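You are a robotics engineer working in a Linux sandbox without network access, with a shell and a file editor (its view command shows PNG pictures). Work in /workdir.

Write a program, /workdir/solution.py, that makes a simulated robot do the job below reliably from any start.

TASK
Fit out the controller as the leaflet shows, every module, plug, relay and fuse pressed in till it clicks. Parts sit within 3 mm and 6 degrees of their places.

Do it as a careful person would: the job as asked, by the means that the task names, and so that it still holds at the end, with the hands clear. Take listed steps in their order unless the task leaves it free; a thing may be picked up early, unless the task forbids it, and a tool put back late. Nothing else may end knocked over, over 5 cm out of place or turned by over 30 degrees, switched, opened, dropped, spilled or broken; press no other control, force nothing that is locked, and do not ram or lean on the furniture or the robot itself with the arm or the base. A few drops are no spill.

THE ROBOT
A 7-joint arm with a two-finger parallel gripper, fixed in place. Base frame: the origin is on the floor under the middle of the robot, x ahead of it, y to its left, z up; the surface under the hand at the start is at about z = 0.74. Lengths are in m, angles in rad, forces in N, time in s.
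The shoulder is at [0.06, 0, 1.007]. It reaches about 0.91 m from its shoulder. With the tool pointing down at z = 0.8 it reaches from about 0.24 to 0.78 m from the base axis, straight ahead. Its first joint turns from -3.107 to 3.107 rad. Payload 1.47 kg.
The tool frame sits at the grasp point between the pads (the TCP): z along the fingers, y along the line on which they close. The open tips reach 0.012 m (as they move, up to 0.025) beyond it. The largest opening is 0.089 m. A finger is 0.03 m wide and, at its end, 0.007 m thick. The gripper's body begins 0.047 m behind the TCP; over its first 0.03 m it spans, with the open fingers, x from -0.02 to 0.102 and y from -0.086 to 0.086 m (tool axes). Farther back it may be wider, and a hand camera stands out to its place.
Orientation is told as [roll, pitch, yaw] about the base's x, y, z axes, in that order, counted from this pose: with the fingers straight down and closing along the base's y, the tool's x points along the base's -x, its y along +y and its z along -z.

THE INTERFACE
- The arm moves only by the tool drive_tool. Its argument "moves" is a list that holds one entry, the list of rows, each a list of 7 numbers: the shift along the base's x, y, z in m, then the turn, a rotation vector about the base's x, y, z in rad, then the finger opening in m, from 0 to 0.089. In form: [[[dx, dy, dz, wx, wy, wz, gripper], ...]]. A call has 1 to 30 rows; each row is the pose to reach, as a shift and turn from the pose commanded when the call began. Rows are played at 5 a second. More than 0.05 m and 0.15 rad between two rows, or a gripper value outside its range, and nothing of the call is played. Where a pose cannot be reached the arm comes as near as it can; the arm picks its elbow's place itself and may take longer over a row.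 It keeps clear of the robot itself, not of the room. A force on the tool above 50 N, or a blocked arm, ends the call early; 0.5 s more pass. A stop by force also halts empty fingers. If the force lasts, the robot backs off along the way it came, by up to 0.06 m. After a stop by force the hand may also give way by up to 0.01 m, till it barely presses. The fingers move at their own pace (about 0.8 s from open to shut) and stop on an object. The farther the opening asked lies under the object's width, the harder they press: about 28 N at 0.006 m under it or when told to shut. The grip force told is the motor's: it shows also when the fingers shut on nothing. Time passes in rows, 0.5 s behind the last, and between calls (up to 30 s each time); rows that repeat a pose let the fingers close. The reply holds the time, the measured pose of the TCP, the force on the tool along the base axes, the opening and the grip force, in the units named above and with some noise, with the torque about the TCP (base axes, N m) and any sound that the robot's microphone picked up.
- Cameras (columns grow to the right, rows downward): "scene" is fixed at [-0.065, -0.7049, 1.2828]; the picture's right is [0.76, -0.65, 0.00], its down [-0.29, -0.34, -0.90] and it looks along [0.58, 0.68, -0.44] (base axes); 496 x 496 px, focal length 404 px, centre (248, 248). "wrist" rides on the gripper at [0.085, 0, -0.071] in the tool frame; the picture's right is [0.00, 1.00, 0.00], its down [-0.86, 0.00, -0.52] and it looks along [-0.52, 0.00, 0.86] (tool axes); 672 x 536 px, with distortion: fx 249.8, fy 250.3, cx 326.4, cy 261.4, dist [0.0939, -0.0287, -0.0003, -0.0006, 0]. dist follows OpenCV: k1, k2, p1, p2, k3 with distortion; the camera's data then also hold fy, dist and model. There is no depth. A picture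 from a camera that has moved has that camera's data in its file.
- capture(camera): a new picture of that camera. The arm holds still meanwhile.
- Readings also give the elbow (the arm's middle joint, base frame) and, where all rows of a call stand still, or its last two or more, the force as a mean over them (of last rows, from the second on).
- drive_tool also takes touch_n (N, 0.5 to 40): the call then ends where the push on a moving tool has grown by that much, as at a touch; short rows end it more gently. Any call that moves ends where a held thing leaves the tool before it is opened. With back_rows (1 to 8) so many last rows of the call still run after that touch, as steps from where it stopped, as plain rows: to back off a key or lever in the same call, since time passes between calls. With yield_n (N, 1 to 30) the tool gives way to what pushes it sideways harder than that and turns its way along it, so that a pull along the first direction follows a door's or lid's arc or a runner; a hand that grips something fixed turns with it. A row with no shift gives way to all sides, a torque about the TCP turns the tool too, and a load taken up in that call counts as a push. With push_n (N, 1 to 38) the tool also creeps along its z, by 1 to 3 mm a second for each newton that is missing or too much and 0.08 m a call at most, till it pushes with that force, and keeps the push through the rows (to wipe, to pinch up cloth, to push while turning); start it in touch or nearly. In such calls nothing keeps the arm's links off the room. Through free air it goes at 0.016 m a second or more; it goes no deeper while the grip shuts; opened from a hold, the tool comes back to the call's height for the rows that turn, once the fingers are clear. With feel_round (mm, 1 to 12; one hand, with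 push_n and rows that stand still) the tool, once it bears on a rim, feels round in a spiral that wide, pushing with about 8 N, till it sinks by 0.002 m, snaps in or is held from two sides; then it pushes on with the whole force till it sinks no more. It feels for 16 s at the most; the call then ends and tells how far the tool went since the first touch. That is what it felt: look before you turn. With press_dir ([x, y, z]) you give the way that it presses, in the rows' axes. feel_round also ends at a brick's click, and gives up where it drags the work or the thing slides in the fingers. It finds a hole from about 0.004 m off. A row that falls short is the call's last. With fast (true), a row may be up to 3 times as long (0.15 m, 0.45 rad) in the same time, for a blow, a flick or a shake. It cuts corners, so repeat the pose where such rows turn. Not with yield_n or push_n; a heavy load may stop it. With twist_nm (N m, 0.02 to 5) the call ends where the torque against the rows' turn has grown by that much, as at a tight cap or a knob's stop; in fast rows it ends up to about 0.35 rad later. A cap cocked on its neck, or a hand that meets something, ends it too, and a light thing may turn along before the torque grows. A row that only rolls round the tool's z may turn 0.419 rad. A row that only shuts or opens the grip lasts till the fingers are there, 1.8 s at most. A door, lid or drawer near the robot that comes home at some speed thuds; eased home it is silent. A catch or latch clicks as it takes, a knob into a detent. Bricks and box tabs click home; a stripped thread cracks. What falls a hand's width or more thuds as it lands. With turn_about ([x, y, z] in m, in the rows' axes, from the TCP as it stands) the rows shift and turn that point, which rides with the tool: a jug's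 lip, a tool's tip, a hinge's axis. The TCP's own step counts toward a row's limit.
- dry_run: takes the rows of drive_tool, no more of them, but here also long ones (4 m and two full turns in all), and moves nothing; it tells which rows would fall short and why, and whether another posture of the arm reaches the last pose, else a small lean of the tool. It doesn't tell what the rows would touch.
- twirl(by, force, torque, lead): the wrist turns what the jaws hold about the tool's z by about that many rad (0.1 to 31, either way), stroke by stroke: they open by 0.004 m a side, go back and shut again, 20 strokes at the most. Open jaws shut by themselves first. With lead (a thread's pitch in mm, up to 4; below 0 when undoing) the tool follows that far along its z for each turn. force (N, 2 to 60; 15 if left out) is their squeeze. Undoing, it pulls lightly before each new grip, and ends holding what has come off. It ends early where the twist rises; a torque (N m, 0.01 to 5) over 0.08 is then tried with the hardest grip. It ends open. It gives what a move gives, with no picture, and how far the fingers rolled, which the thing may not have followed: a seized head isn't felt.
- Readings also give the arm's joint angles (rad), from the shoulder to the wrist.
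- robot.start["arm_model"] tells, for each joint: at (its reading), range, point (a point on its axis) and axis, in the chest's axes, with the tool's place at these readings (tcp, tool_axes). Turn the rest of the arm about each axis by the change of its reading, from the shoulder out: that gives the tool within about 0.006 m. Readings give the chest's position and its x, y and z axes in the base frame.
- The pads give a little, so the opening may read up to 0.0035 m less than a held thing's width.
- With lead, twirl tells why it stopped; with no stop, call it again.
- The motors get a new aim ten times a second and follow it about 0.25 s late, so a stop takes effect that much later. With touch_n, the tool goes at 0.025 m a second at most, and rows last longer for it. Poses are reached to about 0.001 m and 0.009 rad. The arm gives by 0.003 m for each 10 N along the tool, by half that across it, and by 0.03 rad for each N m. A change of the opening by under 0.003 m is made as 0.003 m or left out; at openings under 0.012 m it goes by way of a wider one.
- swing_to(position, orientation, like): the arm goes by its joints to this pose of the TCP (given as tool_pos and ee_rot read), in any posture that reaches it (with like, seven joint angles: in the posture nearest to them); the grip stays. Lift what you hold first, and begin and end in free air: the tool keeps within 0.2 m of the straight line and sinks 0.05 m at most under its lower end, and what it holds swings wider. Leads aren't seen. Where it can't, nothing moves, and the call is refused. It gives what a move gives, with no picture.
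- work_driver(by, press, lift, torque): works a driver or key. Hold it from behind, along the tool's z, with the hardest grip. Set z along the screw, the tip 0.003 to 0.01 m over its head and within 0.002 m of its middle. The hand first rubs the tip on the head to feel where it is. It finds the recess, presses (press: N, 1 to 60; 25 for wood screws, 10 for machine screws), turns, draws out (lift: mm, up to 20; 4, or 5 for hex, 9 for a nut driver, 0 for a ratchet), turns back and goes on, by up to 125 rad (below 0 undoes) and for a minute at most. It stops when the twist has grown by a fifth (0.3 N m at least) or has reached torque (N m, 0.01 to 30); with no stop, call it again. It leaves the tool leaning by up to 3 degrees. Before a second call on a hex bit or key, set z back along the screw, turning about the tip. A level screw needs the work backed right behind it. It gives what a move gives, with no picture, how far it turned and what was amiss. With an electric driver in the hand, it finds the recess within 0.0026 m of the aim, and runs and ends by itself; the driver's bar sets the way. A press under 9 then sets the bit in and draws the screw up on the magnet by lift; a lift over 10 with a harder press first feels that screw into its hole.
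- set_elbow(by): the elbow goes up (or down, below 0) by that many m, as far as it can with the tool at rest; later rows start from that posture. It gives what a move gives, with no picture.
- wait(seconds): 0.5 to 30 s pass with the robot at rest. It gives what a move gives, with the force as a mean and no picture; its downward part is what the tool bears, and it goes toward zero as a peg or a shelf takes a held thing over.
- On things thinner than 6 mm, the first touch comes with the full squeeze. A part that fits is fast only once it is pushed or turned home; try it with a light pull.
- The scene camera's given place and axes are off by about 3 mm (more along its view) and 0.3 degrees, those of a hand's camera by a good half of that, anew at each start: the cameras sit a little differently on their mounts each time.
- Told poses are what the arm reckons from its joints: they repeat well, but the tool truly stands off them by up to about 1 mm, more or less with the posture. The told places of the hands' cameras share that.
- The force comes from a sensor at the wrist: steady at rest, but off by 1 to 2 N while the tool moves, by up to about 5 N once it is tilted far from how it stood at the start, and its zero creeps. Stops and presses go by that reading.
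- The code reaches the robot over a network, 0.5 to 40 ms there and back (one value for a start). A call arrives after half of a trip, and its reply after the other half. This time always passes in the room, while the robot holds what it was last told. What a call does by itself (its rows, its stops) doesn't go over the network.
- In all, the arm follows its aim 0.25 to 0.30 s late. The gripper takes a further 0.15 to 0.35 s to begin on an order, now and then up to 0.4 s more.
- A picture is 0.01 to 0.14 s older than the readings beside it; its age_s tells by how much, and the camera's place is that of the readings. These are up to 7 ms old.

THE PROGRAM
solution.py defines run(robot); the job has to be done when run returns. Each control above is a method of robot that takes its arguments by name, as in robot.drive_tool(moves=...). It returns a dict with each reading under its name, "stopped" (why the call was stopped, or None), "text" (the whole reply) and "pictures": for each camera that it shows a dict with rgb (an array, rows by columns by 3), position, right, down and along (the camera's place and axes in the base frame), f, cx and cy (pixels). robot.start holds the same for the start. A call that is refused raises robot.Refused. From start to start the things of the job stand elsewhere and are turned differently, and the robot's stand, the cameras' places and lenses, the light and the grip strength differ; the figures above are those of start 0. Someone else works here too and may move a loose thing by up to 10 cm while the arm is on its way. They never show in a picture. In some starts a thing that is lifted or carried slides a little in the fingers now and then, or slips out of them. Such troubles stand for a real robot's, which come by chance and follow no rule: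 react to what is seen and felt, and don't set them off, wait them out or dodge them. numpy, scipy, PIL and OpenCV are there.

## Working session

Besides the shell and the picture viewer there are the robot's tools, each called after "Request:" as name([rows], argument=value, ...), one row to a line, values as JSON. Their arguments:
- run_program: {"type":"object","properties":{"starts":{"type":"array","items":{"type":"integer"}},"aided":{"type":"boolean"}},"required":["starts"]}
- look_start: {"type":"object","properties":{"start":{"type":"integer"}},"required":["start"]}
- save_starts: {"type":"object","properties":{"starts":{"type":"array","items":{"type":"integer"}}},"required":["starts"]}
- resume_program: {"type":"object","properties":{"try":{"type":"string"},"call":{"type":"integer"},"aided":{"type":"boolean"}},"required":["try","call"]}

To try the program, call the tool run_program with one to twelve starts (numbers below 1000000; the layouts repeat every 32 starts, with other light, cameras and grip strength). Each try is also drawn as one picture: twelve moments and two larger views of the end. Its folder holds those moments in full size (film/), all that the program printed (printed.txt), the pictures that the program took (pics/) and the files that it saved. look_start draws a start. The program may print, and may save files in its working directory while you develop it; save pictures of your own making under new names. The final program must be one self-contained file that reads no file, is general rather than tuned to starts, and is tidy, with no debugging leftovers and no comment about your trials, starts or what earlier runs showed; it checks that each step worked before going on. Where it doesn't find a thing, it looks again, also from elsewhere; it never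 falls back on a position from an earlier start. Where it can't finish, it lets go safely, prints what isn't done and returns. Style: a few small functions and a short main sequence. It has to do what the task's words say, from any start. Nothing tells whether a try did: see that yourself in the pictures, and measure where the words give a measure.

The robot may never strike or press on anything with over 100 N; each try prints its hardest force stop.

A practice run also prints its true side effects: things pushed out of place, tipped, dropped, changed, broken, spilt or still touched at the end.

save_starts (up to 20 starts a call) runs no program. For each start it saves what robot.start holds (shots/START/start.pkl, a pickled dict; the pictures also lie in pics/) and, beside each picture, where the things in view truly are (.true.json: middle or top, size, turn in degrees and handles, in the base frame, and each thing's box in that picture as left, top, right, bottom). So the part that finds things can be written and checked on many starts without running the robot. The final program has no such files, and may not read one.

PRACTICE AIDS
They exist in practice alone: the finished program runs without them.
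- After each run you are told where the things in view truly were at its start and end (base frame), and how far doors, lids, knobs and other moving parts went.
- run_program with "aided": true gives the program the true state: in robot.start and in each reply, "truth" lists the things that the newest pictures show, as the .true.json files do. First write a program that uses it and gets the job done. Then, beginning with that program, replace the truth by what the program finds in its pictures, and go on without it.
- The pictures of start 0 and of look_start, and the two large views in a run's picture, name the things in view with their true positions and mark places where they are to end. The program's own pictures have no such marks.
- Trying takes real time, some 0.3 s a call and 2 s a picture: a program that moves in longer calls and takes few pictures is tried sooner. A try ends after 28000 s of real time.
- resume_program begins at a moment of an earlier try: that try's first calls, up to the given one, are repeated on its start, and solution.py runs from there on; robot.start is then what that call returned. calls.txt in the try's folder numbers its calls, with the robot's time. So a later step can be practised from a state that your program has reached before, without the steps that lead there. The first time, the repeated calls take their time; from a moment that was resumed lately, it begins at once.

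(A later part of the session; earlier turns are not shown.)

```bash
cd /workdir && ls && cat build.sh && wc -l src/*.py && df -h . | tail -1 && ls runs | tail -15
```

```text
__pycache__
ba.py
build.sh
cam4.npy
col.py
col2.py
crop.py
dev.py
dims.py
dims2.py
dims3.py
dims4.py
ed.py
end_036.png
exp1.py
exp10.py
exp11.py
exp12.py
exp13.py
exp14.py
exp15.py
exp16.py
exp17.py
exp2.py
exp3.py
exp4.py
exp5.py
exp6.py
exp7.py
exp8.py
exp9.py
hooks.py
lg.sh
lib0.py
lib1.py
mem.log
mkexp.py
old
pics
runs
shots
solution.py
src
start0
t1.py
t2.py
tabs.py
tcal.py
tdrop.py
tend.py
teval.py
tfalse.py
tfind.py
tflip.py
tgrip.py
thue.py
tik.py
tins.py
tlay.py
tlay2.py
tleaf.py
tleaf2.py
tmem.py
tpf.py
tplan.py
trel.py
trel2.py
tsim.py
tsim2.py
tsim3.py
tsl.py
tslide.py
tslide2.py
tslide3.py
tslip.py
tstat.py
tstat2.py
tsurv.py
ttr.py
ttrack.py
tud.py
tud2.py
v
viz.py
zoom.py
zoom2.py
#!/bin/bash
cd /workdir; cat src/[1-5]*.py > solution.py
for f in "$@"; do cat $f >> solution.py; done
python3 -c "exec(compile(open('/workdir/solution.py').read(),'s','exec'))" && rm -f log.txt && wc -l solution.py
  154 src/10_model.py
   79 src/15_kit.py
  156 src/20_arm.py
  161 src/30_vision.py
  327 src/35_fit.py
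  172 src/40_plan.py
  185 src/45_cell.py
  192 src/50_main.py
 1426 total
/dev/vda        252G  7.7G   74G  10% /
038_start19
039_start19
040_start16
041_start16
042_start16
042_start19
042_start48
042_start49
042_start50
042_start51
042_start52
042_start53
042_start54
042_start55
043_start19
```

```bash
cd /workdir && cat src/1*.py src/2*.py
```

```text
"""Fit out the controller: modules, supply plug and key, terminal plugs, relays and fuses.

The wrist camera finds the board, the leaflet and the loose parts. Each part is then picked,
measured in the hand and pushed home until it snaps. A part that has been moved or has slipped
is looked for again, and is set down in a better way first if it cannot go in as it lies.
"""
import itertools
from collections import namedtuple
from contextlib import suppress
from functools import cached_property, lru_cache

import cv2
import numpy as np
from scipy.optimize import least_squares
from scipy.spatial.transform import Rotation

MM = 0.001
TABLE = 0.74
UP = np.array([0.0, 0.0, 1.0])
RANDOM = np.random.default_rng(0)


class Trouble(Exception):
    """A step did not work out as planned."""


# ---------------------------------------------------------------- geometry
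# A pose is a 4 x 4 matrix. Most of these functions also take stacks of poses.

Box = namedtuple("Box", "pose half")
inverse = np.linalg.inv


def pose(position=(0, 0, 0), axes=np.eye(3)):
    matrix = np.zeros(np.broadcast_shapes(np.shape(position)[:-1], np.shape(axes)[:-2]) + (4, 4))
    matrix[..., :3, :3], matrix[..., :3, 3], matrix[..., 3, 3] = axes, position, 1
    return matrix


def turn(vector):
    return Rotation.from_rotvec(vector).as_matrix()


def turn_between(start, end):
    return Rotation.from_matrix(end[..., :3, :3] @ start[:3, :3].T).as_rotvec()


def apart(first, second):
    """The distance and the angle between two poses."""
    return length(first[:3, 3] - second[:3, 3]), length(turn_between(first, second))


def apply(frame, points):
    return np.swapaxes(frame[..., :3, :3] @ np.swapaxes(points, -1, -2) + frame[..., :3, 3:], -1, -2)


def raised(frame, height):
    return pose(UP * height) @ frame


def length(vectors):
    return np.sqrt(np.einsum("...i,...i", vectors, vectors))


def unit(vectors):
    return vectors / (length(vectors)[..., None] + 1e-12)


def heading(vectors):
    return np.arctan2(vectors[..., 1], vectors[..., 0])


def wrapped(angle):
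    return (angle + np.pi) % (2 * np.pi) - np.pi


def grid(*ticks):
    return np.stack(np.meshgrid(*ticks, indexing="ij"), -1).reshape(-1, len(ticks))


def span(low, high):
    """The box between two corners given in mm."""
    low, high = np.array(low) * MM, np.array(high) * MM
    return Box(pose((low + high) / 2), np.abs(high - low) / 2)


def collar(x, y, long, wide, foot, top):
    """The four walls of a socket for a part of that length and width, all in mm."""
    a, b, wall = long / 2 + 0.4, wide / 2 + 0.4, 2.9
    return [box for s in (-1, 1) for box in (
        span((x + s * a, y - b - wall, foot), (x + s * (a + wall), y + b + wall, top)),
        span((x - a - wall, y + s * b, foot), (x + a + wall, y + s * (b + wall), top)))]


def placed(frame, boxes):
    return [Box(frame @ box.pose, box.half) for box in boxes]


def outside(points, box):
    """How far points lie outside a box."""
    local = (points - box.pose[:3, 3]) @ box.pose[:3, :3]
    return length(np.maximum(np.abs(local) - box.half, 0))


def separation(poses, halves, box):
    """The widest gap between each of some boxes and another, over the separating axes."""
    local = inverse(box.pose) @ poses
    own = np.swapaxes(local[:, :3, :3], 1, 2)
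    other = np.broadcast_to(np.eye(3), own.shape)
    crossed = np.cross(own[:, :, None], other[:, None]).reshape(-1, 9, 3)
    axes = np.concatenate([own, other, unit(crossed)], 1)
    extent = np.abs(axes) @ box.half + (np.abs(axes @ local[:, :3, :3]) * halves[:, None]).sum(-1)
    return (np.abs(axes @ local[:, :3, 3:])[..., 0] - extent).max(1)


def clearance(frames, riding, fixed, limit=0.02):
    """For each frame, how far the boxes that ride on it stay from the fixed ones, up to a limit."""
    if not len(frames):
        return np.zeros(0)
    poses = frames[:, None] @ np.array([box.pose for box in riding])
    halves = np.array([box.half for box in riding])
    centres, radii = poses[..., :3, 3], length(halves)
    middle = centres.mean((0, 1))
    extent = (length(centres - middle) + radii).max()
    least = np.full(len(frames), limit)
    for box in fixed:
        if outside(middle, box) < extent + limit:
            at, which = np.nonzero((outside(centres, box) - radii < least[:, None]) & (least[:, None] > 0))
            if len(at):
                np.minimum.at(least, at, separation(poses[at, which], halves[which], box))
    return least


def first_hits(eye, points, boxes):
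    """For each point, the share of the way from the eye to it that is free of boxes."""
    if len(points) > 12000:
        return np.concatenate([first_hits(eye, batch, boxes) for batch in np.array_split(points, 8)])
    shares = np.ones(len(points))
    centres = np.array([box.pose[:3, 3] for box in boxes]).reshape(-1, 3) - eye
    cones = length(centres) ** 2 - np.array([box.half @ box.half for box in boxes])
    within = centres @ unit(points - eye).T > np.where(cones > 0, np.sqrt(np.abs(cones)), -np.inf)[:, None]
    for k in np.flatnonzero(within.any(1)):
        axes, half, near = boxes[k].pose[:3, :3].T, boxes[k].half[:, None], np.flatnonzero(within[k])
        origin, way = -axes @ centres[k, :, None], axes @ (points[near] - eye).T + 1e-12
        a, b = (-half - origin) / way, (half - origin) / way
        enter, leave = np.minimum(a, b).max(0), np.maximum(a, b).min(0)
        shares[near] = np.minimum(shares[near], np.where((enter < leave) & (leave > 0), enter, 1))
    return shares


def hidden(eye, points, boxes):
    return first_hits(eye, points, boxes) < 1


# ---------------------------------------------------------------- the kit and the leaflet's steps
# A part's frame is at its middle, x towards the board's rear and z up. The board's frame is on the
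# table under the middle of the module row. Measures are given in mm; a seat is where a foot goes.

HALF_TURNS = pose(axes=turn(np.eye(4, 3)[::-1] * np.pi))


class Kind:
    """One sort of part: its body, what stands out from it, its marks, and the half turns that leave it alike."""

    def __init__(self, name, colour, size, depth, seats, extras=(), marks=()):
        self.name, self.colour, self.size, self.depth = name, colour, np.array(size) * MM, depth * MM
        self.seats = [pose(np.array(seat) * MM + UP * self.size[2] / 2) for seat in seats]
        self.body, self.extras, self.marks = Box(pose(), self.size / 2), list(extras), list(marks)
        self.bulk = [self.body] + self.extras
        self.keyed = bool(extras)
        self.twins = HALF_TURNS[:1 if extras else 2 if marks else 4]

    @cached_property
    def skin(self):
        return skin_points(self)

    @cached_property
    def hull(self):
        return np.vstack([hull_points(box) for box in self.bulk])

    @cached_property
    def outline(self):
        return edge_points(self)


def module(name, colour, width, y, socket):
    side = width / 2
    walls = collar(-16, 0, *socket, 28, 35)
    marks = [("white", span((13, 2.5 - side, 28), (27, side - 2.5, 28.5))),
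             (None, span((-40.5, 2.5 - side, 3), (-40, side - 2.5, 17))),
             (colour, span((-19.3 - socket[0] / 2, -3.3 - socket[1] / 2, 28),
                            (-12.7 + socket[0] / 2, 3.3 + socket[1] / 2, 35)))]
    marks += [(colour, span((x - 1, -side - 0.1, 3), (x + 1, side + 0.1, 19))) for x in range(-28, 29, 7)]
    return Kind(name, colour, (80, width, 56), 10, [(0, y, 16)], walls + [span((40, -4, -28), (43, 4, -4))], marks)


def plug(name, colour, long, y):
    poles = np.linspace(4 - long / 2, long / 2 - 4, round(long / 7)) * 0.92
    marks = [(colour, span((x - 2, -2, 13), (x + 2, 2, 13.2))) for x in poles]
    marks += [(colour, span((x - 2, -8.1, 2), (x + 2, 8.1, 7))) for x in poles]
    return Kind(name, colour, (long, 16, 26), 7, [(-16, y, 72)], marks=marks)


def fuse(name, colour, y):
    return Kind(name, colour, (28, 14, 28), 8, [(-105, y, 18)], marks=[("print", span((-8, -4, 14), (8, 4, 14.2)))])


KEY = Kind("memory key", "purple", (22, 14, 26), 7, [(-16, 68, 72)])
RELAY = Kind("relay", "amber", (28, 22, 36), 8, [(-105, y, 18) for y in (152, 106, 60, 14, -32)],
             marks=[("white", span((-14, -11, 16), (14, 11, 18.2))), ("black", span((-14, -11, -18.2), (14, 11, -13))),
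                    ("orange", span((-5, -4, 18), (5, 4, 19))), ("coil", span((-4, -11, -10), (4, 11, 8)))])
MODULES = [module("power module", "grey", 48, 136, (28, 16)), module("processor module", "black", 40, 68, (22, 14)),
           module("input module", "blue", 28, 10, (36, 16)), module("output module", "red", 28, -42, (36, 16)),
           module("analogue module", "yellow", 28, -94, (36, 16)), module("bus module", "green", 28, -146, (36, 16))]
PLUGS = [plug("supply plug", "orange", 28, 136), KEY, plug("blue plug", "blue", 36, 10), plug("red plug", "red", 36, -42),
         plug("yellow plug", "yellow", 36, -94), plug("green plug", "green", 36, -146)]
FUSES = [fuse("1 A fuse", "brown", -80), fuse("2 A fuse", "pink", -119), fuse("4 A fuse", "teal", -158)]
ORDER = MODULES + PLUGS + [RELAY] + FUSES

SOCKETS = [(seat[:3, 3] / MM - UP * kind.size[2] / MM / 2, kind.size / MM)
           for kind in MODULES + [RELAY] + FUSES for seat in kind.seats]
BOARD = [span((-140, -183, 0), (58, 183, 3)), span((-62, -170, 0), (46, 170, 16))]
BOARD += [wall for (x, y, _), size in SOCKETS for wall in collar(x, y, *size[:2], 3, 26)]
BOARD += [span((x - 14, y - size[1] / 2, 3), (x + 14, y + size[1] / 2, z - 0.2)) for (x, y, z), size in SOCKETS[6:]]
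CONTACTS = [(foot + np.outer(np.arange(count) * 4 - 2 * count + 1, (1, 0, 0))) * MM
            for foot, size in SOCKETS for count in [13 if size[0] > 50 else 4]]
LEAN = pose(axes=turn((0, np.pi / 6, 0)))
LEAFLET = placed(LEAN, [span((-3, -212.5, 0), (8, 212.5, 300))])
LEAFLET += [span((0, -212.5, 0), (220, 212.5, 6)), span((100, -150, 0), (170, 150, 180))]
ROOM = [span((200, -900, 600), (1200, 900, TABLE / MM)), span((200, 620, 700), (1200, 900, 1500)),
        span((1050, -900, 700), (1200, 900, 1500))]


# ---------------------------------------------------------------- the hand and the arm

OPEN = 0.089
LEVEL = np.diag([-1.0, 1.0, -1.0])
CAMERA = np.array([0.085, 0.0, -0.071])
SHOULDER = np.array([0.06, 0.0, 1.007])
REACH = 0.638
PUSH = 25
PALM = [span((-22, -52, -80), (22, 52, -47)), span((-38, -52, -160), (38, 52, -80))]
WRIST = [span((-61, -25, -120), (-30, 25, -69)), span((-48, -48, -290), (48, 48, -160)), span((72, -20, -102), (116, 20, -57)),
         span((72, -20, -60), (103, 20, -47)), span((35, -11, -128), (83, 11, -82))]


def attitude(yaw, pitch):
    """Tool axes with the camera ahead along yaw and the fingers leaning ahead by pitch."""
    return Rotation.from_euler("ZY", [yaw, -pitch]).as_matrix() @ np.diag([1.0, -1.0, -1.0])


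def tip_length(gap):
    """How far the fingertips reach beyond the TCP; they swing on links."""
    return np.sqrt(0.055 ** 2 - (gap / 2 - 0.009) ** 2) - 0.030


def finger_boxes(gap):
    y, tip = gap / 2 / MM, tip_length(gap) / MM
    pieces = [(15.5, 7, tip - 42, tip), (9.5, 13.5, tip - 45, tip - 12),
              (16, 18, tip - 58, tip - 40), (12, 32, tip - 72, tip - 53), (9, 53.5 - y / 4, -85, tip - 59 - y / 4)]
    return [span((-x, side * y, top), (x, side * (y + thick), end))
            for x, thick, top, end in pieces for side in (-1, 1)]


def hand_boxes(gap):
    return finger_boxes(gap) + PALM + WRIST


def stretch(tools):
    """The distance from the shoulder to the wrist; the arm is straight at 0.649."""
    flange = tools[..., :3, 3] - 0.247 * tools[..., :3, 2] - SHOULDER
    along = (flange * tools[..., :3, 2]).sum(-1)
    return np.hypot(along, np.sqrt((flange ** 2).sum(-1) - along ** 2) - 0.076)


def twist(tools):
    """How far the hand is turned from having its camera on the far side."""
    bearing = heading(tools[..., :3, 3] - 0.247 * tools[..., :3, 2] - SHOULDER)
    return wrapped(bearing - heading(tools[..., :3, 1]) - np.pi / 2)


class Kinematics:
    """The arm's joints, as told at the start."""

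    def __init__(self, start):
        model, chest = start["arm_model"], np.array(start["chest position"])
        self.at, self.range = np.array(model["at"]), np.array(model["range"])
        self.points, self.axes = np.array(model["point"]) + chest, unit(np.array(model["axis"]))
        self.tool = pose(np.array(model["tcp"]) + chest,
                         Rotation.from_matrix(np.transpose(model["tool_axes"])).as_matrix())

    def forward(self, joints):
        """The tool's pose and its Jacobian."""
        spins = turn(self.axes * (joints - self.at)[:, None])
        links = pose(self.points - (spins @ self.points[..., None])[..., 0], spins)
        frames = np.array(list(itertools.accumulate(links, np.matmul)))
        tool = frames[-1] @ self.tool
        axes = (frames[:, :3, :3] @ self.axes[..., None])[..., 0]
        levers = tool[:3, 3] - apply(frames, self.points[:, None])[:, 0]
        return tool, np.vstack([np.cross(axes, levers).T, axes.T])

    def solve(self, goal, joints=None):
        """Joints for a tool pose, near those given or else with the elbow up; None if there are none."""
        if stretch(goal) > REACH + 0.005:
            return None
        margin = 0.15 if joints is None else 0.03
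        if joints is None:
            bearing = heading(goal[:3, 3] - 0.247 * goal[:3, 2] - SHOULDER)
            joints = np.array([bearing, 0.2, 0, 1.6, 0, 1.2, twist(goal)])
        ease = np.array([1, 1, 0.3, 1, 0.6, 1, 1])
        for _ in range(60):
            tool, jacobian = self.forward(joints)
            error = np.r_[goal[:3, 3] - tool[:3, 3], turn_between(tool, goal)]
            if np.abs(error).max() < 3e-4:
                inside = (joints > self.range[:, 0] + margin) & (joints < self.range[:, 1] - margin)
                return joints if inside.all() else None
            jacobian = jacobian * ease
            step = ease * (jacobian.T @ np.linalg.solve(jacobian @ jacobian.T + 1e-4 * np.eye(6), error))
            joints = joints + step * min(1, 0.3 / np.abs(step).max())
        return None

    def sweep(self, first, last):
        """The tool's poses along a swing between two sets of joints."""
        count = int(np.abs(last - first)[:6].max() / 0.025 + abs(last - first)[6] / 0.1) + 2
        return np.array([self.forward(joints)[0] for joints in np.linspace(first, last, count)])


class Arm:
    """Moves the tool to poses of the base frame and keeps the newest readings."""

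    def __init__(self, robot):
        self.robot, self.kinematics = robot, Kinematics(robot.start)
        self.opening, self.snaps = min(OPEN, robot.start["finger_gap"]), 0
        self.note(robot.start)
        self.aim = self.tool

    def note(self, reply):
        self.tool = pose(reply["tool_pos"], Rotation.from_euler("xyz", reply["ee_rot"]).as_matrix() @ LEVEL)
        self.joints, self.force = np.array(reply["joint angles"]), np.array(reply["force"])
        self.gap, self.stopped = reply["finger_gap"], reply["stopped"]
        self.snaps += any(line.startswith("heard") and ("snap" in line or "click" in line)
                          for line in reply["text"].splitlines())

    def play(self, rows, **options):
        rows = [[float(value) for value in row] + [self.opening] for row in rows]
        self.note(self.robot.drive_tool(moves=[rows], **options))

    def settle(self, goal, slack=0.003):
        distance, angle = apart(self.tool, goal)
        arrived = distance < slack and angle < 10 * slack and not self.stopped
        self.aim = goal if arrived else self.tool
        return arrived

    def drive(self, goal, step=0.03, **options):
        """Go straight to a pose; tell whether the tool got there."""
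        for _ in range(2):
            way = np.r_[goal[:3, 3] - self.tool[:3, 3], turn_between(self.aim, goal)]
            count = min(int(max(length(way[:3]) / step, length(way[3:]) / 0.12)) + 1, 29)
            self.play([way * k / count for k in range(1, count + 1)] + [way], **options)
            if self.settle(goal) or self.stopped:
                break
        return self.aim is goal

    def touch(self, goal):
        """Go gently towards a pose until something is touched."""
        self.drive(goal, 0.002, touch_n=3)

    def swing(self, goal, joints):
        """Go to a pose by the joints; tell whether the tool got there."""
        angles = Rotation.from_matrix(goal[:3, :3] @ LEVEL).as_euler("xyz")
        self.note(self.robot.swing_to(position=goal[:3, 3].tolist(), orientation=angles.tolist(), like=joints.tolist()))
        return self.settle(goal, 0.025)

    def set_fingers(self, opening):
        self.opening = float(np.clip(opening, 0, OPEN))
        self.play([np.zeros(6)])

    def rest(self):
        self.note(self.robot.wait(seconds=0.5))

    def press(self, slant=0.0, **options):
        """Bear down firmly, then ease off; a slant towards the base offsets the way in which the arm gives."""
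        way = (-UP - slant * unit(self.tool[:3, 3] * (1, 1, 0))).tolist()
        self.play([np.zeros(6)] * 8, push_n=PUSH, press_dir=way, **options)
        if self.force[2] > 6:
            self.play([np.zeros(6)] * 5, push_n=2, press_dir=way)
        self.aim = self.tool
```

```bash
cd /workdir && cat src/30*.py src/35*.py
```

```text
# ---------------------------------------------------------------- pictures

TABLE_TINT = np.array([1.045, 1.0, 0.9], np.float32)
HUES = {"red": (3, 11, 0.35), "orange": (20, 10, 0.42), "brown": (20, 13, 0.3), "yellow": (45, 11, 0.4),
        "green": (127, 27, 0.28), "teal": (174, 20, 0.28), "blue": (219, 15, 0.35), "purple": (268, 22, 0.28),
        "pink": (346, 20, 0.25), "coil": (18, 11, 0.4)}


def ramp(values, low, high):
    return np.clip((values - low) / (high - low), 0, 1)


def blur(image, sigma):
    return cv2.GaussianBlur(image, (0, 0), sigma)


def sample(image, pixels):
    """The image's values at pixel positions, 0 outside it."""
    flat = pixels.reshape(-1, 2).astype(np.float32)
    padded = np.resize(flat, (len(flat) // 1024 + 1, 1024, 2))
    values = cv2.remap(image, padded, None, cv2.INTER_LINEAR)
    return values.reshape((-1,) + image.shape[2:])[:len(flat)].reshape(pixels.shape[:-1] + image.shape[2:])


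def told_pose(picture):
    axes = Rotation.from_matrix(np.transpose([picture["right"], picture["down"], picture["along"]]))
    return pose(picture["position"], axes.as_matrix())


class Eye:
    """The wrist camera: how it sits on its mount, and the table's colour in its pictures."""

    def __init__(self, picture, tool):
        self.lens = np.array([[picture["f"], 0, picture["cx"]], [0, picture["fy"], picture["cy"]], [0, 0, 1]])
        self.distortion, self.shape = np.array(picture["dist"], float), picture["rgb"].shape[:2]
        self.coarse = grid(np.arange(0.5, self.shape[0], 2), np.arange(0.5, self.shape[1], 2))[:, ::-1]
        plane = cv2.undistortPoints(self.coarse[:, None].copy(), self.lens, self.distortion)[:, 0]
        self.rays = unit(np.c_[plane, np.ones(len(plane))])
        self.to_tool, self.mount, self.table = inverse(told_pose(picture)) @ tool, pose(), None

    def project(self, points):
        """Pixels of points given in the camera's frame."""
        depth = np.maximum(points[..., 2], 1e-3)
        x, y = points[..., 0] / depth, points[..., 1] / depth
        k1, k2, p1, p2, k3 = self.distortion
        r2 = np.minimum(x * x + y * y, 3.0)
        gain = 1 + r2 * (k1 + r2 * (k2 + r2 * k3)) + 2 * (p1 * y + p2 * x) * (r2 < 3)
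        return np.stack([self.lens[0, 0] * (x * gain + p2 * r2) + self.lens[0, 2],
                         self.lens[1, 1] * (y * gain + p1 * r2) + self.lens[1, 2]], -1)

    def spread(self, coarse):
        """A picture-sized map from values on the coarse rays."""
        return cv2.resize(coarse.astype(np.float32).reshape(self.shape[0] // 2, -1), self.shape[::-1])


class View:
    """One picture, with the maps that are drawn from it."""

    def __init__(self, eye, picture, gap):
        self.eye, self.rgb, self.told = eye, picture["rgb"], told_pose(picture)
        self.tool = self.told @ eye.to_tool
        self.hand = placed(self.tool, finger_boxes(gap) + PALM)

    @property
    def image(self):
        return self.rgb.astype(np.float32)

    @property
    def camera(self):
        return self.told @ self.eye.mount

    def project(self, points):
        return self.eye.project(apply(inverse(self.camera), points))

    def covered(self, boxes, margin=0.002):
        """The pixels on which any of these boxes show."""
        far = apply(self.camera, self.eye.rays)
        return self.eye.spread(hidden(self.camera[:3, 3], far, [Box(b.pose, b.half + margin) for b in boxes]))

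    @cached_property
    def open(self):
        """The pixels that the hand leaves free."""
        return 1 - self.covered(self.hand)

    @property
    def on_table(self):
        rays = self.eye.rays @ self.camera[:3, :3].T
        hits = self.camera[:3, 3] + rays * (TABLE - self.camera[2, 3]) / np.minimum(rays[:, 2:], -1e-3)
        return self.eye.spread((np.abs(hits[:, 0] - 0.62) < 0.39) & (np.abs(hits[:, 1] + 0.01) < 0.61))

    @cached_property
    def tones(self):
        """Hue, saturation, brightness against the table nearby, and how much bluer than the table."""
        image = blur(self.image, 0.8) / self.eye.table
        logs = np.log(image + 0.04)
        blueness = logs[..., 2] - (logs[..., 0] + logs[..., 1]) / 2
        bare = (np.abs(blueness) < 0.06) * (np.abs(logs[..., 0] - logs[..., 1]) < 0.05) * self.open * self.on_table
        total, count = (blur(cv2.resize(m, None, fx=1 / 8, fy=1 / 8, interpolation=cv2.INTER_AREA), 6)
                        for m in (bare * image[..., 1], bare))
        light = cv2.resize((total + 0.008) / (count + 0.01), self.eye.shape[::-1])
        hue, saturation, value = cv2.split(cv2.cvtColor(image * TABLE_TINT, cv2.COLOR_RGB2HSV))
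        return np.float16([hue, saturation, value / light, blueness])

    def colour(self, name):
        """For each pixel, from -1 to 1, how surely it has that colour."""
        return (colour_evidence(name, *np.float32(self.tones)) * self.open).astype(np.float32)

    @cached_property
    def gold(self):
        """How much each pixel looks like a thin, warm stripe."""
        image = self.image / self.eye.table * TABLE_TINT
        warmth = np.sqrt(np.maximum(image[..., :2].mean(-1) - image[..., 2], 0) + 0.02)
        return cv2.morphologyEx(warmth, cv2.MORPH_TOPHAT, np.ones((17, 17))) * self.open

    @cached_property
    def slopes(self):
        """The picture's structure tensor, scaled so that faint and strong edges weigh much alike."""
        image = blur(np.sqrt(self.image + 4), 0.7)
        dx, dy = (cv2.Sobel(image, cv2.CV_32F, *order, scale=1 / 8) for order in ((1, 0), (0, 1)))
        tensor = np.stack([(dx * dx).sum(-1), 2 * (dx * dy).sum(-1), (dy * dy).sum(-1)], -1)
        strength = np.sqrt(tensor[..., 0] + tensor[..., 2])
        peak = blur(cv2.dilate(strength, np.ones((5, 5))), 1.2)
        tensor /= (peak + 2 * np.median(strength) + 0.12)[..., None] ** 2
        return np.int16(np.dstack([tensor, np.ones_like(peak)]) * 4096)

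    def slopes_at(self, pixels):
        """The tensor's three terms at some pixels, and whether these lie within the picture."""
        return sample(self.slopes, pixels) / np.float32(4096)


def colour_evidence(name, hue, saturation, value, blueness):
    neutral = ramp(blueness, 0.04, 0.09) * ramp(saturation, 0.32, 0.22)
    if name == "white":
        bright = blur(cv2.dilate(value, np.ones((3, 3))), 1)
        return neutral * (1 + ramp(bright, 0.5, 0.9)) - 1
    if name == "paper":
        return (2 * ramp(blueness, 0.03, 0.08) - 1) * ramp(saturation, 0.5, 0.35)
    if name == "print":
        pale = np.log(value * (1 - saturation) + 0.05)
        return 1.5 * blur(ramp(cv2.morphologyEx(pale, cv2.MORPH_TOPHAT, np.ones((9, 9))), 0.15, 0.4), 2) - 0.2
    if name == "grey":
        against = np.maximum(ramp(saturation, 0.25, 0.4), ramp(value, 0.7, 0.9) * (1 - neutral))
        return neutral * ramp(value, 1.1, 0.9) * ramp(value, 0.3, 0.55) - against
    if name == "black":
        dark = ramp(value, 0.6, 0.35) * ramp(saturation * value, 0.16, 0.09)
        return np.maximum(2 * dark, 1.4 * neutral * ramp(value, 0.95, 0.75)) - 1
    if name == "amber":
        tinted = ramp(saturation, 0.25, 0.4) * ramp(np.abs(hue - 38), 28, 18)
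        return 0.5 * np.maximum(tinted, 0.5 * ramp(value, 0.7, 0.4)) - 0.5 * ramp(value, 0.75, 0.95) * (1 - tinted)
    middle, width, least = HUES[name]
    match = ramp(np.abs((hue - middle + 180) % 360 - 180), width + 3, width - 3)
    match *= ramp(saturation, least - 0.08, least + 0.08)
    if name == "coil":
        return 2.5 * match * ramp(value, 0.12, 0.3) - 0.3
    if name in ("orange", "brown"):
        match *= ramp(value, 0.3, 0.6) if name == "orange" else ramp(value, 1.1, 0.8)
    if name == "pink":
        match *= ramp(saturation, 0.62, 0.52)
    return (match - (1 - match) * (1 - 0.7 * neutral)) * ramp(value, 0.08, 0.25)


# ---------------------------------------------------------------- fitting poses to pictures

FACES = [turn(np.array(vector) * np.pi / 2) for vector in
         [(0, 0, 0), (1, 0, 0), (-1, 0, 0), (0, 1, 0), (0, -1, 0), (2, 0, 0)]]
NEUTRAL = ("white", "grey", "black", "amber")
TALLY = np.float32([[1, 1], [-1, 1]]) / 255


def skin_points(kind):
    """Points spread over a part's faces, their normals scaled by their share, and their colours."""
    step, points, normals = np.sqrt(kind.size @ np.roll(kind.size, 1)) / 10, [], []
    for axis, side in itertools.product(range(3), (-1, 1)):
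        counts = np.maximum(np.round(kind.size / step), 1)
        ticks = [(np.arange(n) + 0.5) / n - 0.5 for n in counts]
        ticks[axis] = [side / 2]
        face = grid(*ticks) * kind.size
        points.append(face)
        normals.append(np.tile(np.eye(3)[axis] * side / kind.size[axis] / len(face), (len(face), 1)))
    points, normals = np.vstack(points), np.vstack(normals)
    colours = np.full(len(points), kind.colour, object)
    for colour, box in kind.marks:
        colours[outside(points, box) < 0.05 * MM] = colour
    points[colours == "coil", 1] *= 0.35
    return points, normals * 4 / np.abs(normals).sum(), colours


def hull_points(box):
    """Points that lie 1 mm under a box's faces."""
    ticks = grid(*[np.linspace(-1, 1, int(half / 0.002) + 1) for half in box.half])
    return apply(box.pose, ticks[np.abs(ticks).max(1) == 1] * (box.half - MM))


def edge_points(kind):
    """Points on the edges of a part and of its marks, with tangents and the normals of the faces that meet."""
    step, rows = kind.size.sum() / 30, []
    for k, box in enumerate([Box(pose(), kind.size / 2 - 0.3 * MM)] + [box for _, box in kind.marks]):
        for axis, first, second in itertools.product(range(3), (-1, 1), (-1, 1)):
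            along, one, two = np.eye(3)[axis], np.eye(3)[axis - 1] * first, np.eye(3)[axis - 2] * second
            count = round(2 * box.half[axis] / step / (1 if k == 0 else 1.5))
            for share in (np.arange(count) + 0.5) / count * 2 - 1:
                point = box.pose[:3, 3] + (along * share + one + two) * box.half
                excess = np.abs(point) - kind.size / 2
                host = np.sign(point) * (excess == excess.max())
                if k == 0 or excess.max() > 0.05 * MM:
                    rows.append((point, along, one, two) if k == 0 else (point, along, unit(host), unit(host)))
    return np.transpose(rows, (1, 0, 2))


def facing(local, points, normals):
    """How squarely faces turn to the camera, for each pose of a part in the camera's frame."""
    eyes = -(local[:, None, :3, 3] @ local[:, :3, :3])[:, 0]
    return (eyes @ normals.T - (points * normals).sum(1)) / length(eyes)[:, None]


def colour_votes(kind, frames, view, maps):
    """For each pose, how far the colours agree with it, and how much of the part could be seen."""
    local, votes = inverse(view.camera) @ frames, np.zeros((len(frames), 2))
    for colour, image in maps.items():
        points, normals = (values[kind.skin[2] == colour] for values in kind.skin[:2])
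        weights = np.maximum(facing(local, points, normals), 0)
        votes += (weights[:, None] @ sample(image, view.eye.project(apply(local, points))))[:, 0]
    return votes @ TALLY


def edge_votes(kind, frames, view, blockers):
    """For each pose, how well the picture's edges lie on the part's, and how many could be seen."""
    free = ~hidden(view.camera[:3, 3], apply(frames[0], kind.outline[0]), blockers)
    points, tangents, ones, twos = kind.outline[:, free]
    local = inverse(view.camera) @ frames
    squarely = np.maximum(facing(local, points, ones), facing(local, points, twos))
    weights = ramp(squarely, 0.15, 0.35) / (0.4 * len(free))
    expected = np.where((ones == twos).all(1), 0.25, 0.5)
    moments = np.cross(local[:, :3, 3:], local[:, :3, :3], axis=1)
    x, y = np.swapaxes(local[:, :2, :3] @ np.cross(points, tangents).T + moments[:, :2] @ tangents.T, 0, 1)
    xx, xy, yy, inside = np.moveaxis(view.slopes_at(view.eye.project(apply(local, points))), -1, 0)
    strength = np.sqrt(np.abs(xx * x * x + xy * x * y + yy * y * y) / (x * x + y * y + 1e-12))
    return np.stack([(weights * (2 * strength - expected * inside)).sum(1), (weights * inside).sum(1)], -1)


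def climb(score, frame, spread, count=100, rounds=8, stiffness=0.0):
    """The best pose near a frame, by breeding trials within a spread of shifts and turns in its axes."""
    steps = RANDOM.normal(size=(count, 6)) * (np.arange(count) > 0)[:, None]
    for _ in range(rounds):
        frames = frame @ pose(steps[:, :3] * spread[:3], turn(steps[:, 3:] * spread[3:]))
        values = score(frames) - stiffness * (steps ** 2 * (spread > 0)).sum(1)
        order = np.argsort(-values)[:count // 7]
        a, b, c = steps[order[RANDOM.integers(len(order), size=(3, count - len(order)))]]
        mixed = a + (b - c) * RANDOM.uniform(0.1, 0.8, (len(a), 1)) * RANDOM.uniform(0.5, 1.5, a.shape)
        steps = np.vstack([steps[order], mixed])
    return values[order[0]], frames[order[0]]


def freedom(axis, shift, spin):
    """The spread of a part that is flat against something across one of its axes."""
    held = np.eye(3)[axis]
    return np.r_[shift * (1 - held), spin * held]


def resting(kind, spot, axes):
    """The pose of a part that lies on the table at a spot with those axes."""
    corners = np.vstack([apply(box.pose, grid(*np.outer(box.half, (-1, 1)))) for box in kind.bulk])
    return pose((spot[0], spot[1], TABLE - (corners @ axes[2]).min()), axes)


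class Match:
    """Tells how well poses of a part agree with some pictures, given what else stands there."""

    def __init__(self, kind, views, parts, board=(), leaflet=()):
        self.kind, self.views, self.solids = kind, views, list(parts) + list(board) + list(leaflet)
        self.parts, self.board, self.leaflet, self.used, self.cache = parts, board, leaflet, views, {}

    def maps(self, view):
        """For each of the part's colours, the votes for it and against it in what nothing else explains."""
        if view not in self.cache:
            free = view.open * (1 - view.covered(self.parts, MM)) * 127.5
            own = view.on_table * (1 - 0.6 * view.covered(self.leaflet))
            plain = np.minimum(own, 1 - 0.6 * view.covered(self.board[:2], 5 * MM))
            self.cache[view] = {}
            for name in set(self.kind.skin[2]) - {None}:
                evidence = np.clip(view.colour(name), -1, plain if name in NEUTRAL else own)
                self.cache[view][name] = np.uint8(np.dstack([free * (1 + evidence), free * (1 - evidence)]) + 0.5)
        return self.cache[view]

    def focus(self, spot, most=4):
        """Keep to the pictures that show a spot best."""
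        worth = [sample(view.open, view.project(spot + grid(*[(-0.015, 0.015)] * 3))).mean() ** 2
                 / length(view.camera[:3, 3] - spot) for view in self.views]
        self.used = [self.views[k] for k in np.argsort(worth)[::-1][:most] if worth[k] > 0.1]
        self.corner, ticks = np.r_[spot[:2] - 0.1, TABLE], np.arange(200) * MM
        ground = self.corner + grid(ticks, ticks, [0])
        self.relief = np.float32(10 - 10 * first_hits(ground.mean(0) + UP * 10, ground, self.solids)).reshape(200, 200).T

    def drop(self, frames):
        """Poses near the spot in focus, moved up or down until the part rests on what is under it."""
        points = apply(frames, self.kind.hull) - self.corner
        return raised(frames, MM - (points[..., 2] - sample(self.relief, points[..., :2] / MM)).min(-1)[..., None])

    def colours(self, frames):
        return sum((colour_votes(self.kind, frames, view, self.maps(view)) for view in self.used), np.zeros((len(frames), 2)))

    def edges(self, frames):
        return sum((edge_votes(self.kind, frames, view, view.hand + self.solids) for view in self.used), np.zeros((len(frames), 2)))

    def both(self, frames):
        return (self.colours(frames) + self.edges(frames))[:, 0]

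    def quality(self, frame):
        """From 0 to about 1: how well a pose fits by its colours and by its edges."""
        return np.array([votes[0, 0] / (votes[0, 1] + 0.1)
                         for votes in (self.colours(frame[None]), self.edges(frame[None]))])

    def worth(self, frame):
        return np.sqrt(np.prod(np.maximum(self.quality(frame), 0)))

    def refine(self, frame):
        """The best pose close to one at which the part is thought to lie."""
        axis = np.abs(frame[2, :3]).argmax()
        spread = freedom(axis, 0.002, 0.06) + np.eye(6)[axis] * 0.4 * MM
        if abs(frame[2, axis]) < 0.999:
            spread = np.repeat([0.0015, 0.04], 3)
        frame = climb(self.both, frame, spread, 84, 8, 0.004)[1]
        return climb(lambda frames: self.edges(frames)[:, 0], frame, spread / 3, 56, 6, 0.004)[1]


def likely_spots(match, region):
    """The places in a region at which the pictures show most of a part's colours, off the board and on it."""
    kind, ground = match.kind, region * (1, 1, 0) + UP * TABLE
    on_board, in_front = outside(ground, match.board[0]) < 0.02, outside(ground, match.leaflet[1]) > 0
    for names in [("white", "coil", "black"), ("coil",), ("amber",)] if kind is RELAY else [(kind.colour,)]:
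        maps = (np.max([match.maps(view)[name] @ TALLY for name in names], 0) for view in match.views)
        evidence, count = sum(sample(blur(np.maximum(image, -0.3), 220 * kind.size.min()), view.project(region))
                              for view, image in zip(match.views, maps)).T
        votes = in_front * evidence / (count + 1) - (region[:, 2] - TABLE)
        for zone in (~on_board, on_board, ~on_board) * 3:
            best = np.argmax(votes * zone)
            if votes[best] * zone[best] > 0:
                yield region[best]
                votes[length((region - region[best])[:, :2]) < 0.6 * kind.size.max() + 0.005] = -9


def settled_at(match, spot, tilt):
    """The best of the ways in which a part could rest near a spot, flat or with some tilt: (value, pose)."""
    kind, effort, rough, fine = match.kind, 2 if tilt else 1, [], []

    def search(votes, frame, shift, spin, tilt, count):
        upward = np.abs(frame[2, :3]).argmax()
        spread = freedom(upward, shift, spin) + np.r_[0, 0, 0, 1 - np.eye(3)[upward]] * tilt
        value, frame = climb(lambda frames: votes(match.drop(frames)), frame, spread, count * effort, 7 * effort)
        return value, match.drop(frame)

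    for face in FACES:
        rough.append(search(lambda frames: match.colours(frames)[:, 0], pose(spot, face), 0.2 * kind.size.max(), 2.0, tilt, 126))
    rough.sort(key=lambda entry: -entry[0])
    for value, frame in rough[:4]:
        if value >= rough[0][0] - 0.25 * abs(rough[0][0]):
            for half in HALF_TURNS if tilt else (pose(), pose(axes=turn(frame[2, :3] * np.pi))):
                value, twin = search(match.both, frame @ half, 0.0015, 0.08, tilt / 5, 56)
                fine.append((value + 0.03 * abs(value) * (abs(twin[2, 2]) > 0.5), twin))
    return max(fine, key=lambda entry: entry[0])


def find_part(match, region, guess=None):
    """How well and at what pose the pictures best show a part in a region."""
    found = [(0, None, None)]
    for spot in likely_spots(match, region):
        match.focus(spot)
        frame = settled_at(match, spot, 0)[1]
        found.append((match.worth(frame), frame, spot))
        if found[-1][0] > 0.48 and clearance(frame[None], match.kind.bulk, match.solids)[0] > 0.003:
            return found[-1][:2]
    for _, _, spot in sorted(found[1:], key=lambda entry: -entry[0])[:2]:
        match.focus(spot)
        frame = match.refine(settled_at(match, spot, 0.5)[1])
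        found.append((match.worth(frame) - 0.03, frame, spot))
    if guess is not None:
        match.focus(guess[:3, 3])
        frame = match.refine(guess)
        found.append((match.worth(frame) - 0.03, frame, None))
    return max(found, key=lambda entry: entry[0])[:2]


def find_held(match, frame, axis):
    """The pose in the hand of a part that the fingers have just shut on; None if it is not where it was."""
    tool, shifts = match.views[0].tool, np.arange(-100, 101) * 0.25 * MM
    held = inverse(tool) @ frame
    square = turn(np.cross(held[:3, axis] * np.sign(held[1, axis]), (0, 1, 0)))
    held = pose(held[:3, 3] * (1, 0, 1), square @ held[:3, :3])
    frames = pose(np.outer(shifts, unit(np.cross(UP, tool[:3, 1])))) @ tool @ held
    best = np.argmax(match.both(frames) - 0.12 * np.tanh(np.abs(shifts) / 0.003))
    return inverse(tool) @ frames[best] if abs(shifts[best]) < 0.005 else None


def follow_slide(kind, held, axis, before, now):
    """The pose in the hand at which a part looks as it did in an earlier picture."""
    frame = before.tool @ held
    points = np.clip(RANDOM.uniform(-0.62, 0.62, (6000, 3)), -0.5, 0.5) * kind.size
    points = points[~hidden(before.camera[:3, 3], apply(frame, points * 1.01), before.hand + placed(frame, kind.bulk))]
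    looks = before.slopes_at(before.project(apply(frame, points)))
    points, looks = points[looks[:, 3] == 1], looks[looks[:, 3] == 1, :3] * (1, 0.5, 1)

    def likeness(frames):
        seen = now.slopes_at(now.project(apply(now.tool @ frames, points)))[..., :3] * (1, 0.5, 1)
        return 2 * (seen * looks).sum((1, 2)) / ((seen ** 2).sum((1, 2)) + (looks ** 2).sum())

    def both(frames):
        return likeness(frames) + match.both(now.tool @ frames)

    spread = freedom(axis, 1.2 * MM + 3 * MM * np.abs(frame[2, :3]), 0.025) + np.eye(6)[axis] * 0.15 * MM
    value, near = climb(likeness, held, spread, 280, 12, 0.012)
    if value > 0.6:
        return near
    match, lower = Match(kind, [now], []), inverse(before.tool) @ raised(frame, -0.008)
    value, far = climb(both, lower, spread * np.repeat([2, 6], 3), 560, 16, 0.01)
    return far if value > both(near[None])[0] + 0.2 else near


def find_board(view):
    """The pose at which the board's rows of contacts lie best on the picture's, and how well they do."""
    rows = np.vstack([row[[0, len(row) // 2, -1]] for row in CONTACTS])
    points = np.stack([rows + (0, side, 0) for side in (0, -0.012, 0.012)])

    def score(frames, image):
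        on, left, right = np.moveaxis(sample(image, view.project(apply(frames[:, None], points))), 1, 0)
        return np.tanh((on - np.maximum(left, right)) / 0.1).mean(1)

    x, y, yaw = grid(np.arange(0.45, 0.85, 0.012), np.arange(-0.2, 0.2, 0.005), np.arange(-8, 9) * 0.05).T
    frames = pose(np.c_[x, y, np.full(len(x), TABLE)], turn(np.outer(yaw, UP)))
    soft, sharp = blur(view.gold, 3), blur(view.gold, 1.5)
    values = np.concatenate([score(batch, soft) for batch in np.array_split(frames, 20)])
    return max((climb(lambda frames: score(frames, sharp), frame, freedom(2, 0.004, 0.02))
                for frame in frames[np.argsort(-values)[:5]]), key=lambda entry: entry[0])


def sight_contacts(view, board):
    """For each row of contacts that a picture shows in full: its middle on the board, and its pixel."""
    blockers, step = view.hand + placed(board, BOARD[2:]), 0.2 * MM
    for row in CONTACTS:
        middle, reach = row.mean(0), row[-1, 0] - row[:, 0].mean() + 4 * MM
        ends = apply(board, row[[0, -1]] + grid((-MM, MM), (-5 * MM, 5 * MM), [0])[:, None]).reshape(-1, 3)
        if hidden(view.camera[:3, 3], ends, blockers).any() or sample(view.open, view.project(ends)).min() < 1:
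            continue
        along, across = np.arange(-reach - 7 * MM, reach + 7 * MM, step), np.arange(-70, 71) * step
        patch = sample(view.gold, view.project(apply(board, middle + grid(along, across, [0]))))
        stripes = np.outer(np.abs(along[:, None] + middle[0] - row[:, 0]).min(1) < MM, np.abs(across) < 4.5 * MM)
        scores = cv2.matchTemplate(patch.reshape(stripes.shape), blur(stripes.astype(np.float32), 3)[35:-35, 35:-35],
                                   cv2.TM_CCOEFF_NORMED)
        if scores.max() > 0.65 and length(view.camera[:3, 3] - ends[0]) < 0.26:
            shift = (np.array(np.unravel_index(scores.argmax(), scores.shape)) - 35) * step
            yield middle, view.project(apply(board, (middle + np.r_[shift, 0])[None]))[0]


def calibrate(eye, views, board):
    """Fit the board's pose and the camera's mount together to the contacts. Returns the board's pose."""
    sightings = [(view, *sighting) for view in views for sighting in sight_contacts(view, board)]
    if len(sightings) < 12:
        raise Trouble("the board's contacts are not seen well")
    doubt = np.array([10, 10, 0.5, 30, 2, 2, 2, 4, 4, 4]) * MM

    def misfit(unknowns):
        change = unknowns * doubt
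        eye.mount, frame = pose(change[4:7], turn(change[7:])), board @ pose(change[:3], turn(UP * change[3]))
        errors = [view.project(apply(frame, point[None]))[0] - pixel for view, point, pixel in sightings]
        return np.r_[np.ravel(errors) / 0.4, unknowns], frame

    best = least_squares(lambda unknowns: misfit(unknowns)[0], np.zeros(10), loss="cauchy", f_scale=2)
    return misfit(best.x)[1]


def find_leaflet(views, board):
    """The pose of the leaflet's foot at which its rim parts paper from table best, and how well it does."""
    rim = np.vstack([grid([0], np.linspace(-0.2, 0.2, 24), [0]), grid([0], (-0.21, 0.21), np.linspace(0.01, 0.2, 14))])
    inward = np.where(rim[:, 2:] == 0, UP, -np.sign(rim) * (0, 1, 0))
    masks = [view.open * (1 - view.covered(placed(board, BOARD))) for view in views]
    maps = [np.dstack([view.colour("paper") * mask, mask]) for view, mask in zip(views, masks)]

    def contrast(frames, step):
        points = apply((frames @ LEAN)[:, None], np.stack([rim + inward * step, rim - inward * step]))
        seen = np.array([sample(image, view.project(points)) for view, image in zip(views, maps)])
        inner, outer = seen[:, :, 0], seen[:, :, 1]
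        return (inner[..., 0] * outer[..., 1] - outer[..., 0] * inner[..., 1]).sum((0, 2)) / (2 * len(rim))

    offsets = grid(np.arange(0.07, 0.26, 0.01), np.arange(-0.2, 0.2, 0.01), [0], np.arange(-3, 4) * 0.07)
    frames = board @ pose(offsets[:, :3], turn(offsets[:, 3:] * UP))
    frame = frames[np.argmax(contrast(frames, 0.012))]
    for step in (0.006, 0.003):
        value, frame = climb(lambda frames: contrast(frames, step), frame, freedom(2, step, 4 * step))
    return value, frame
```

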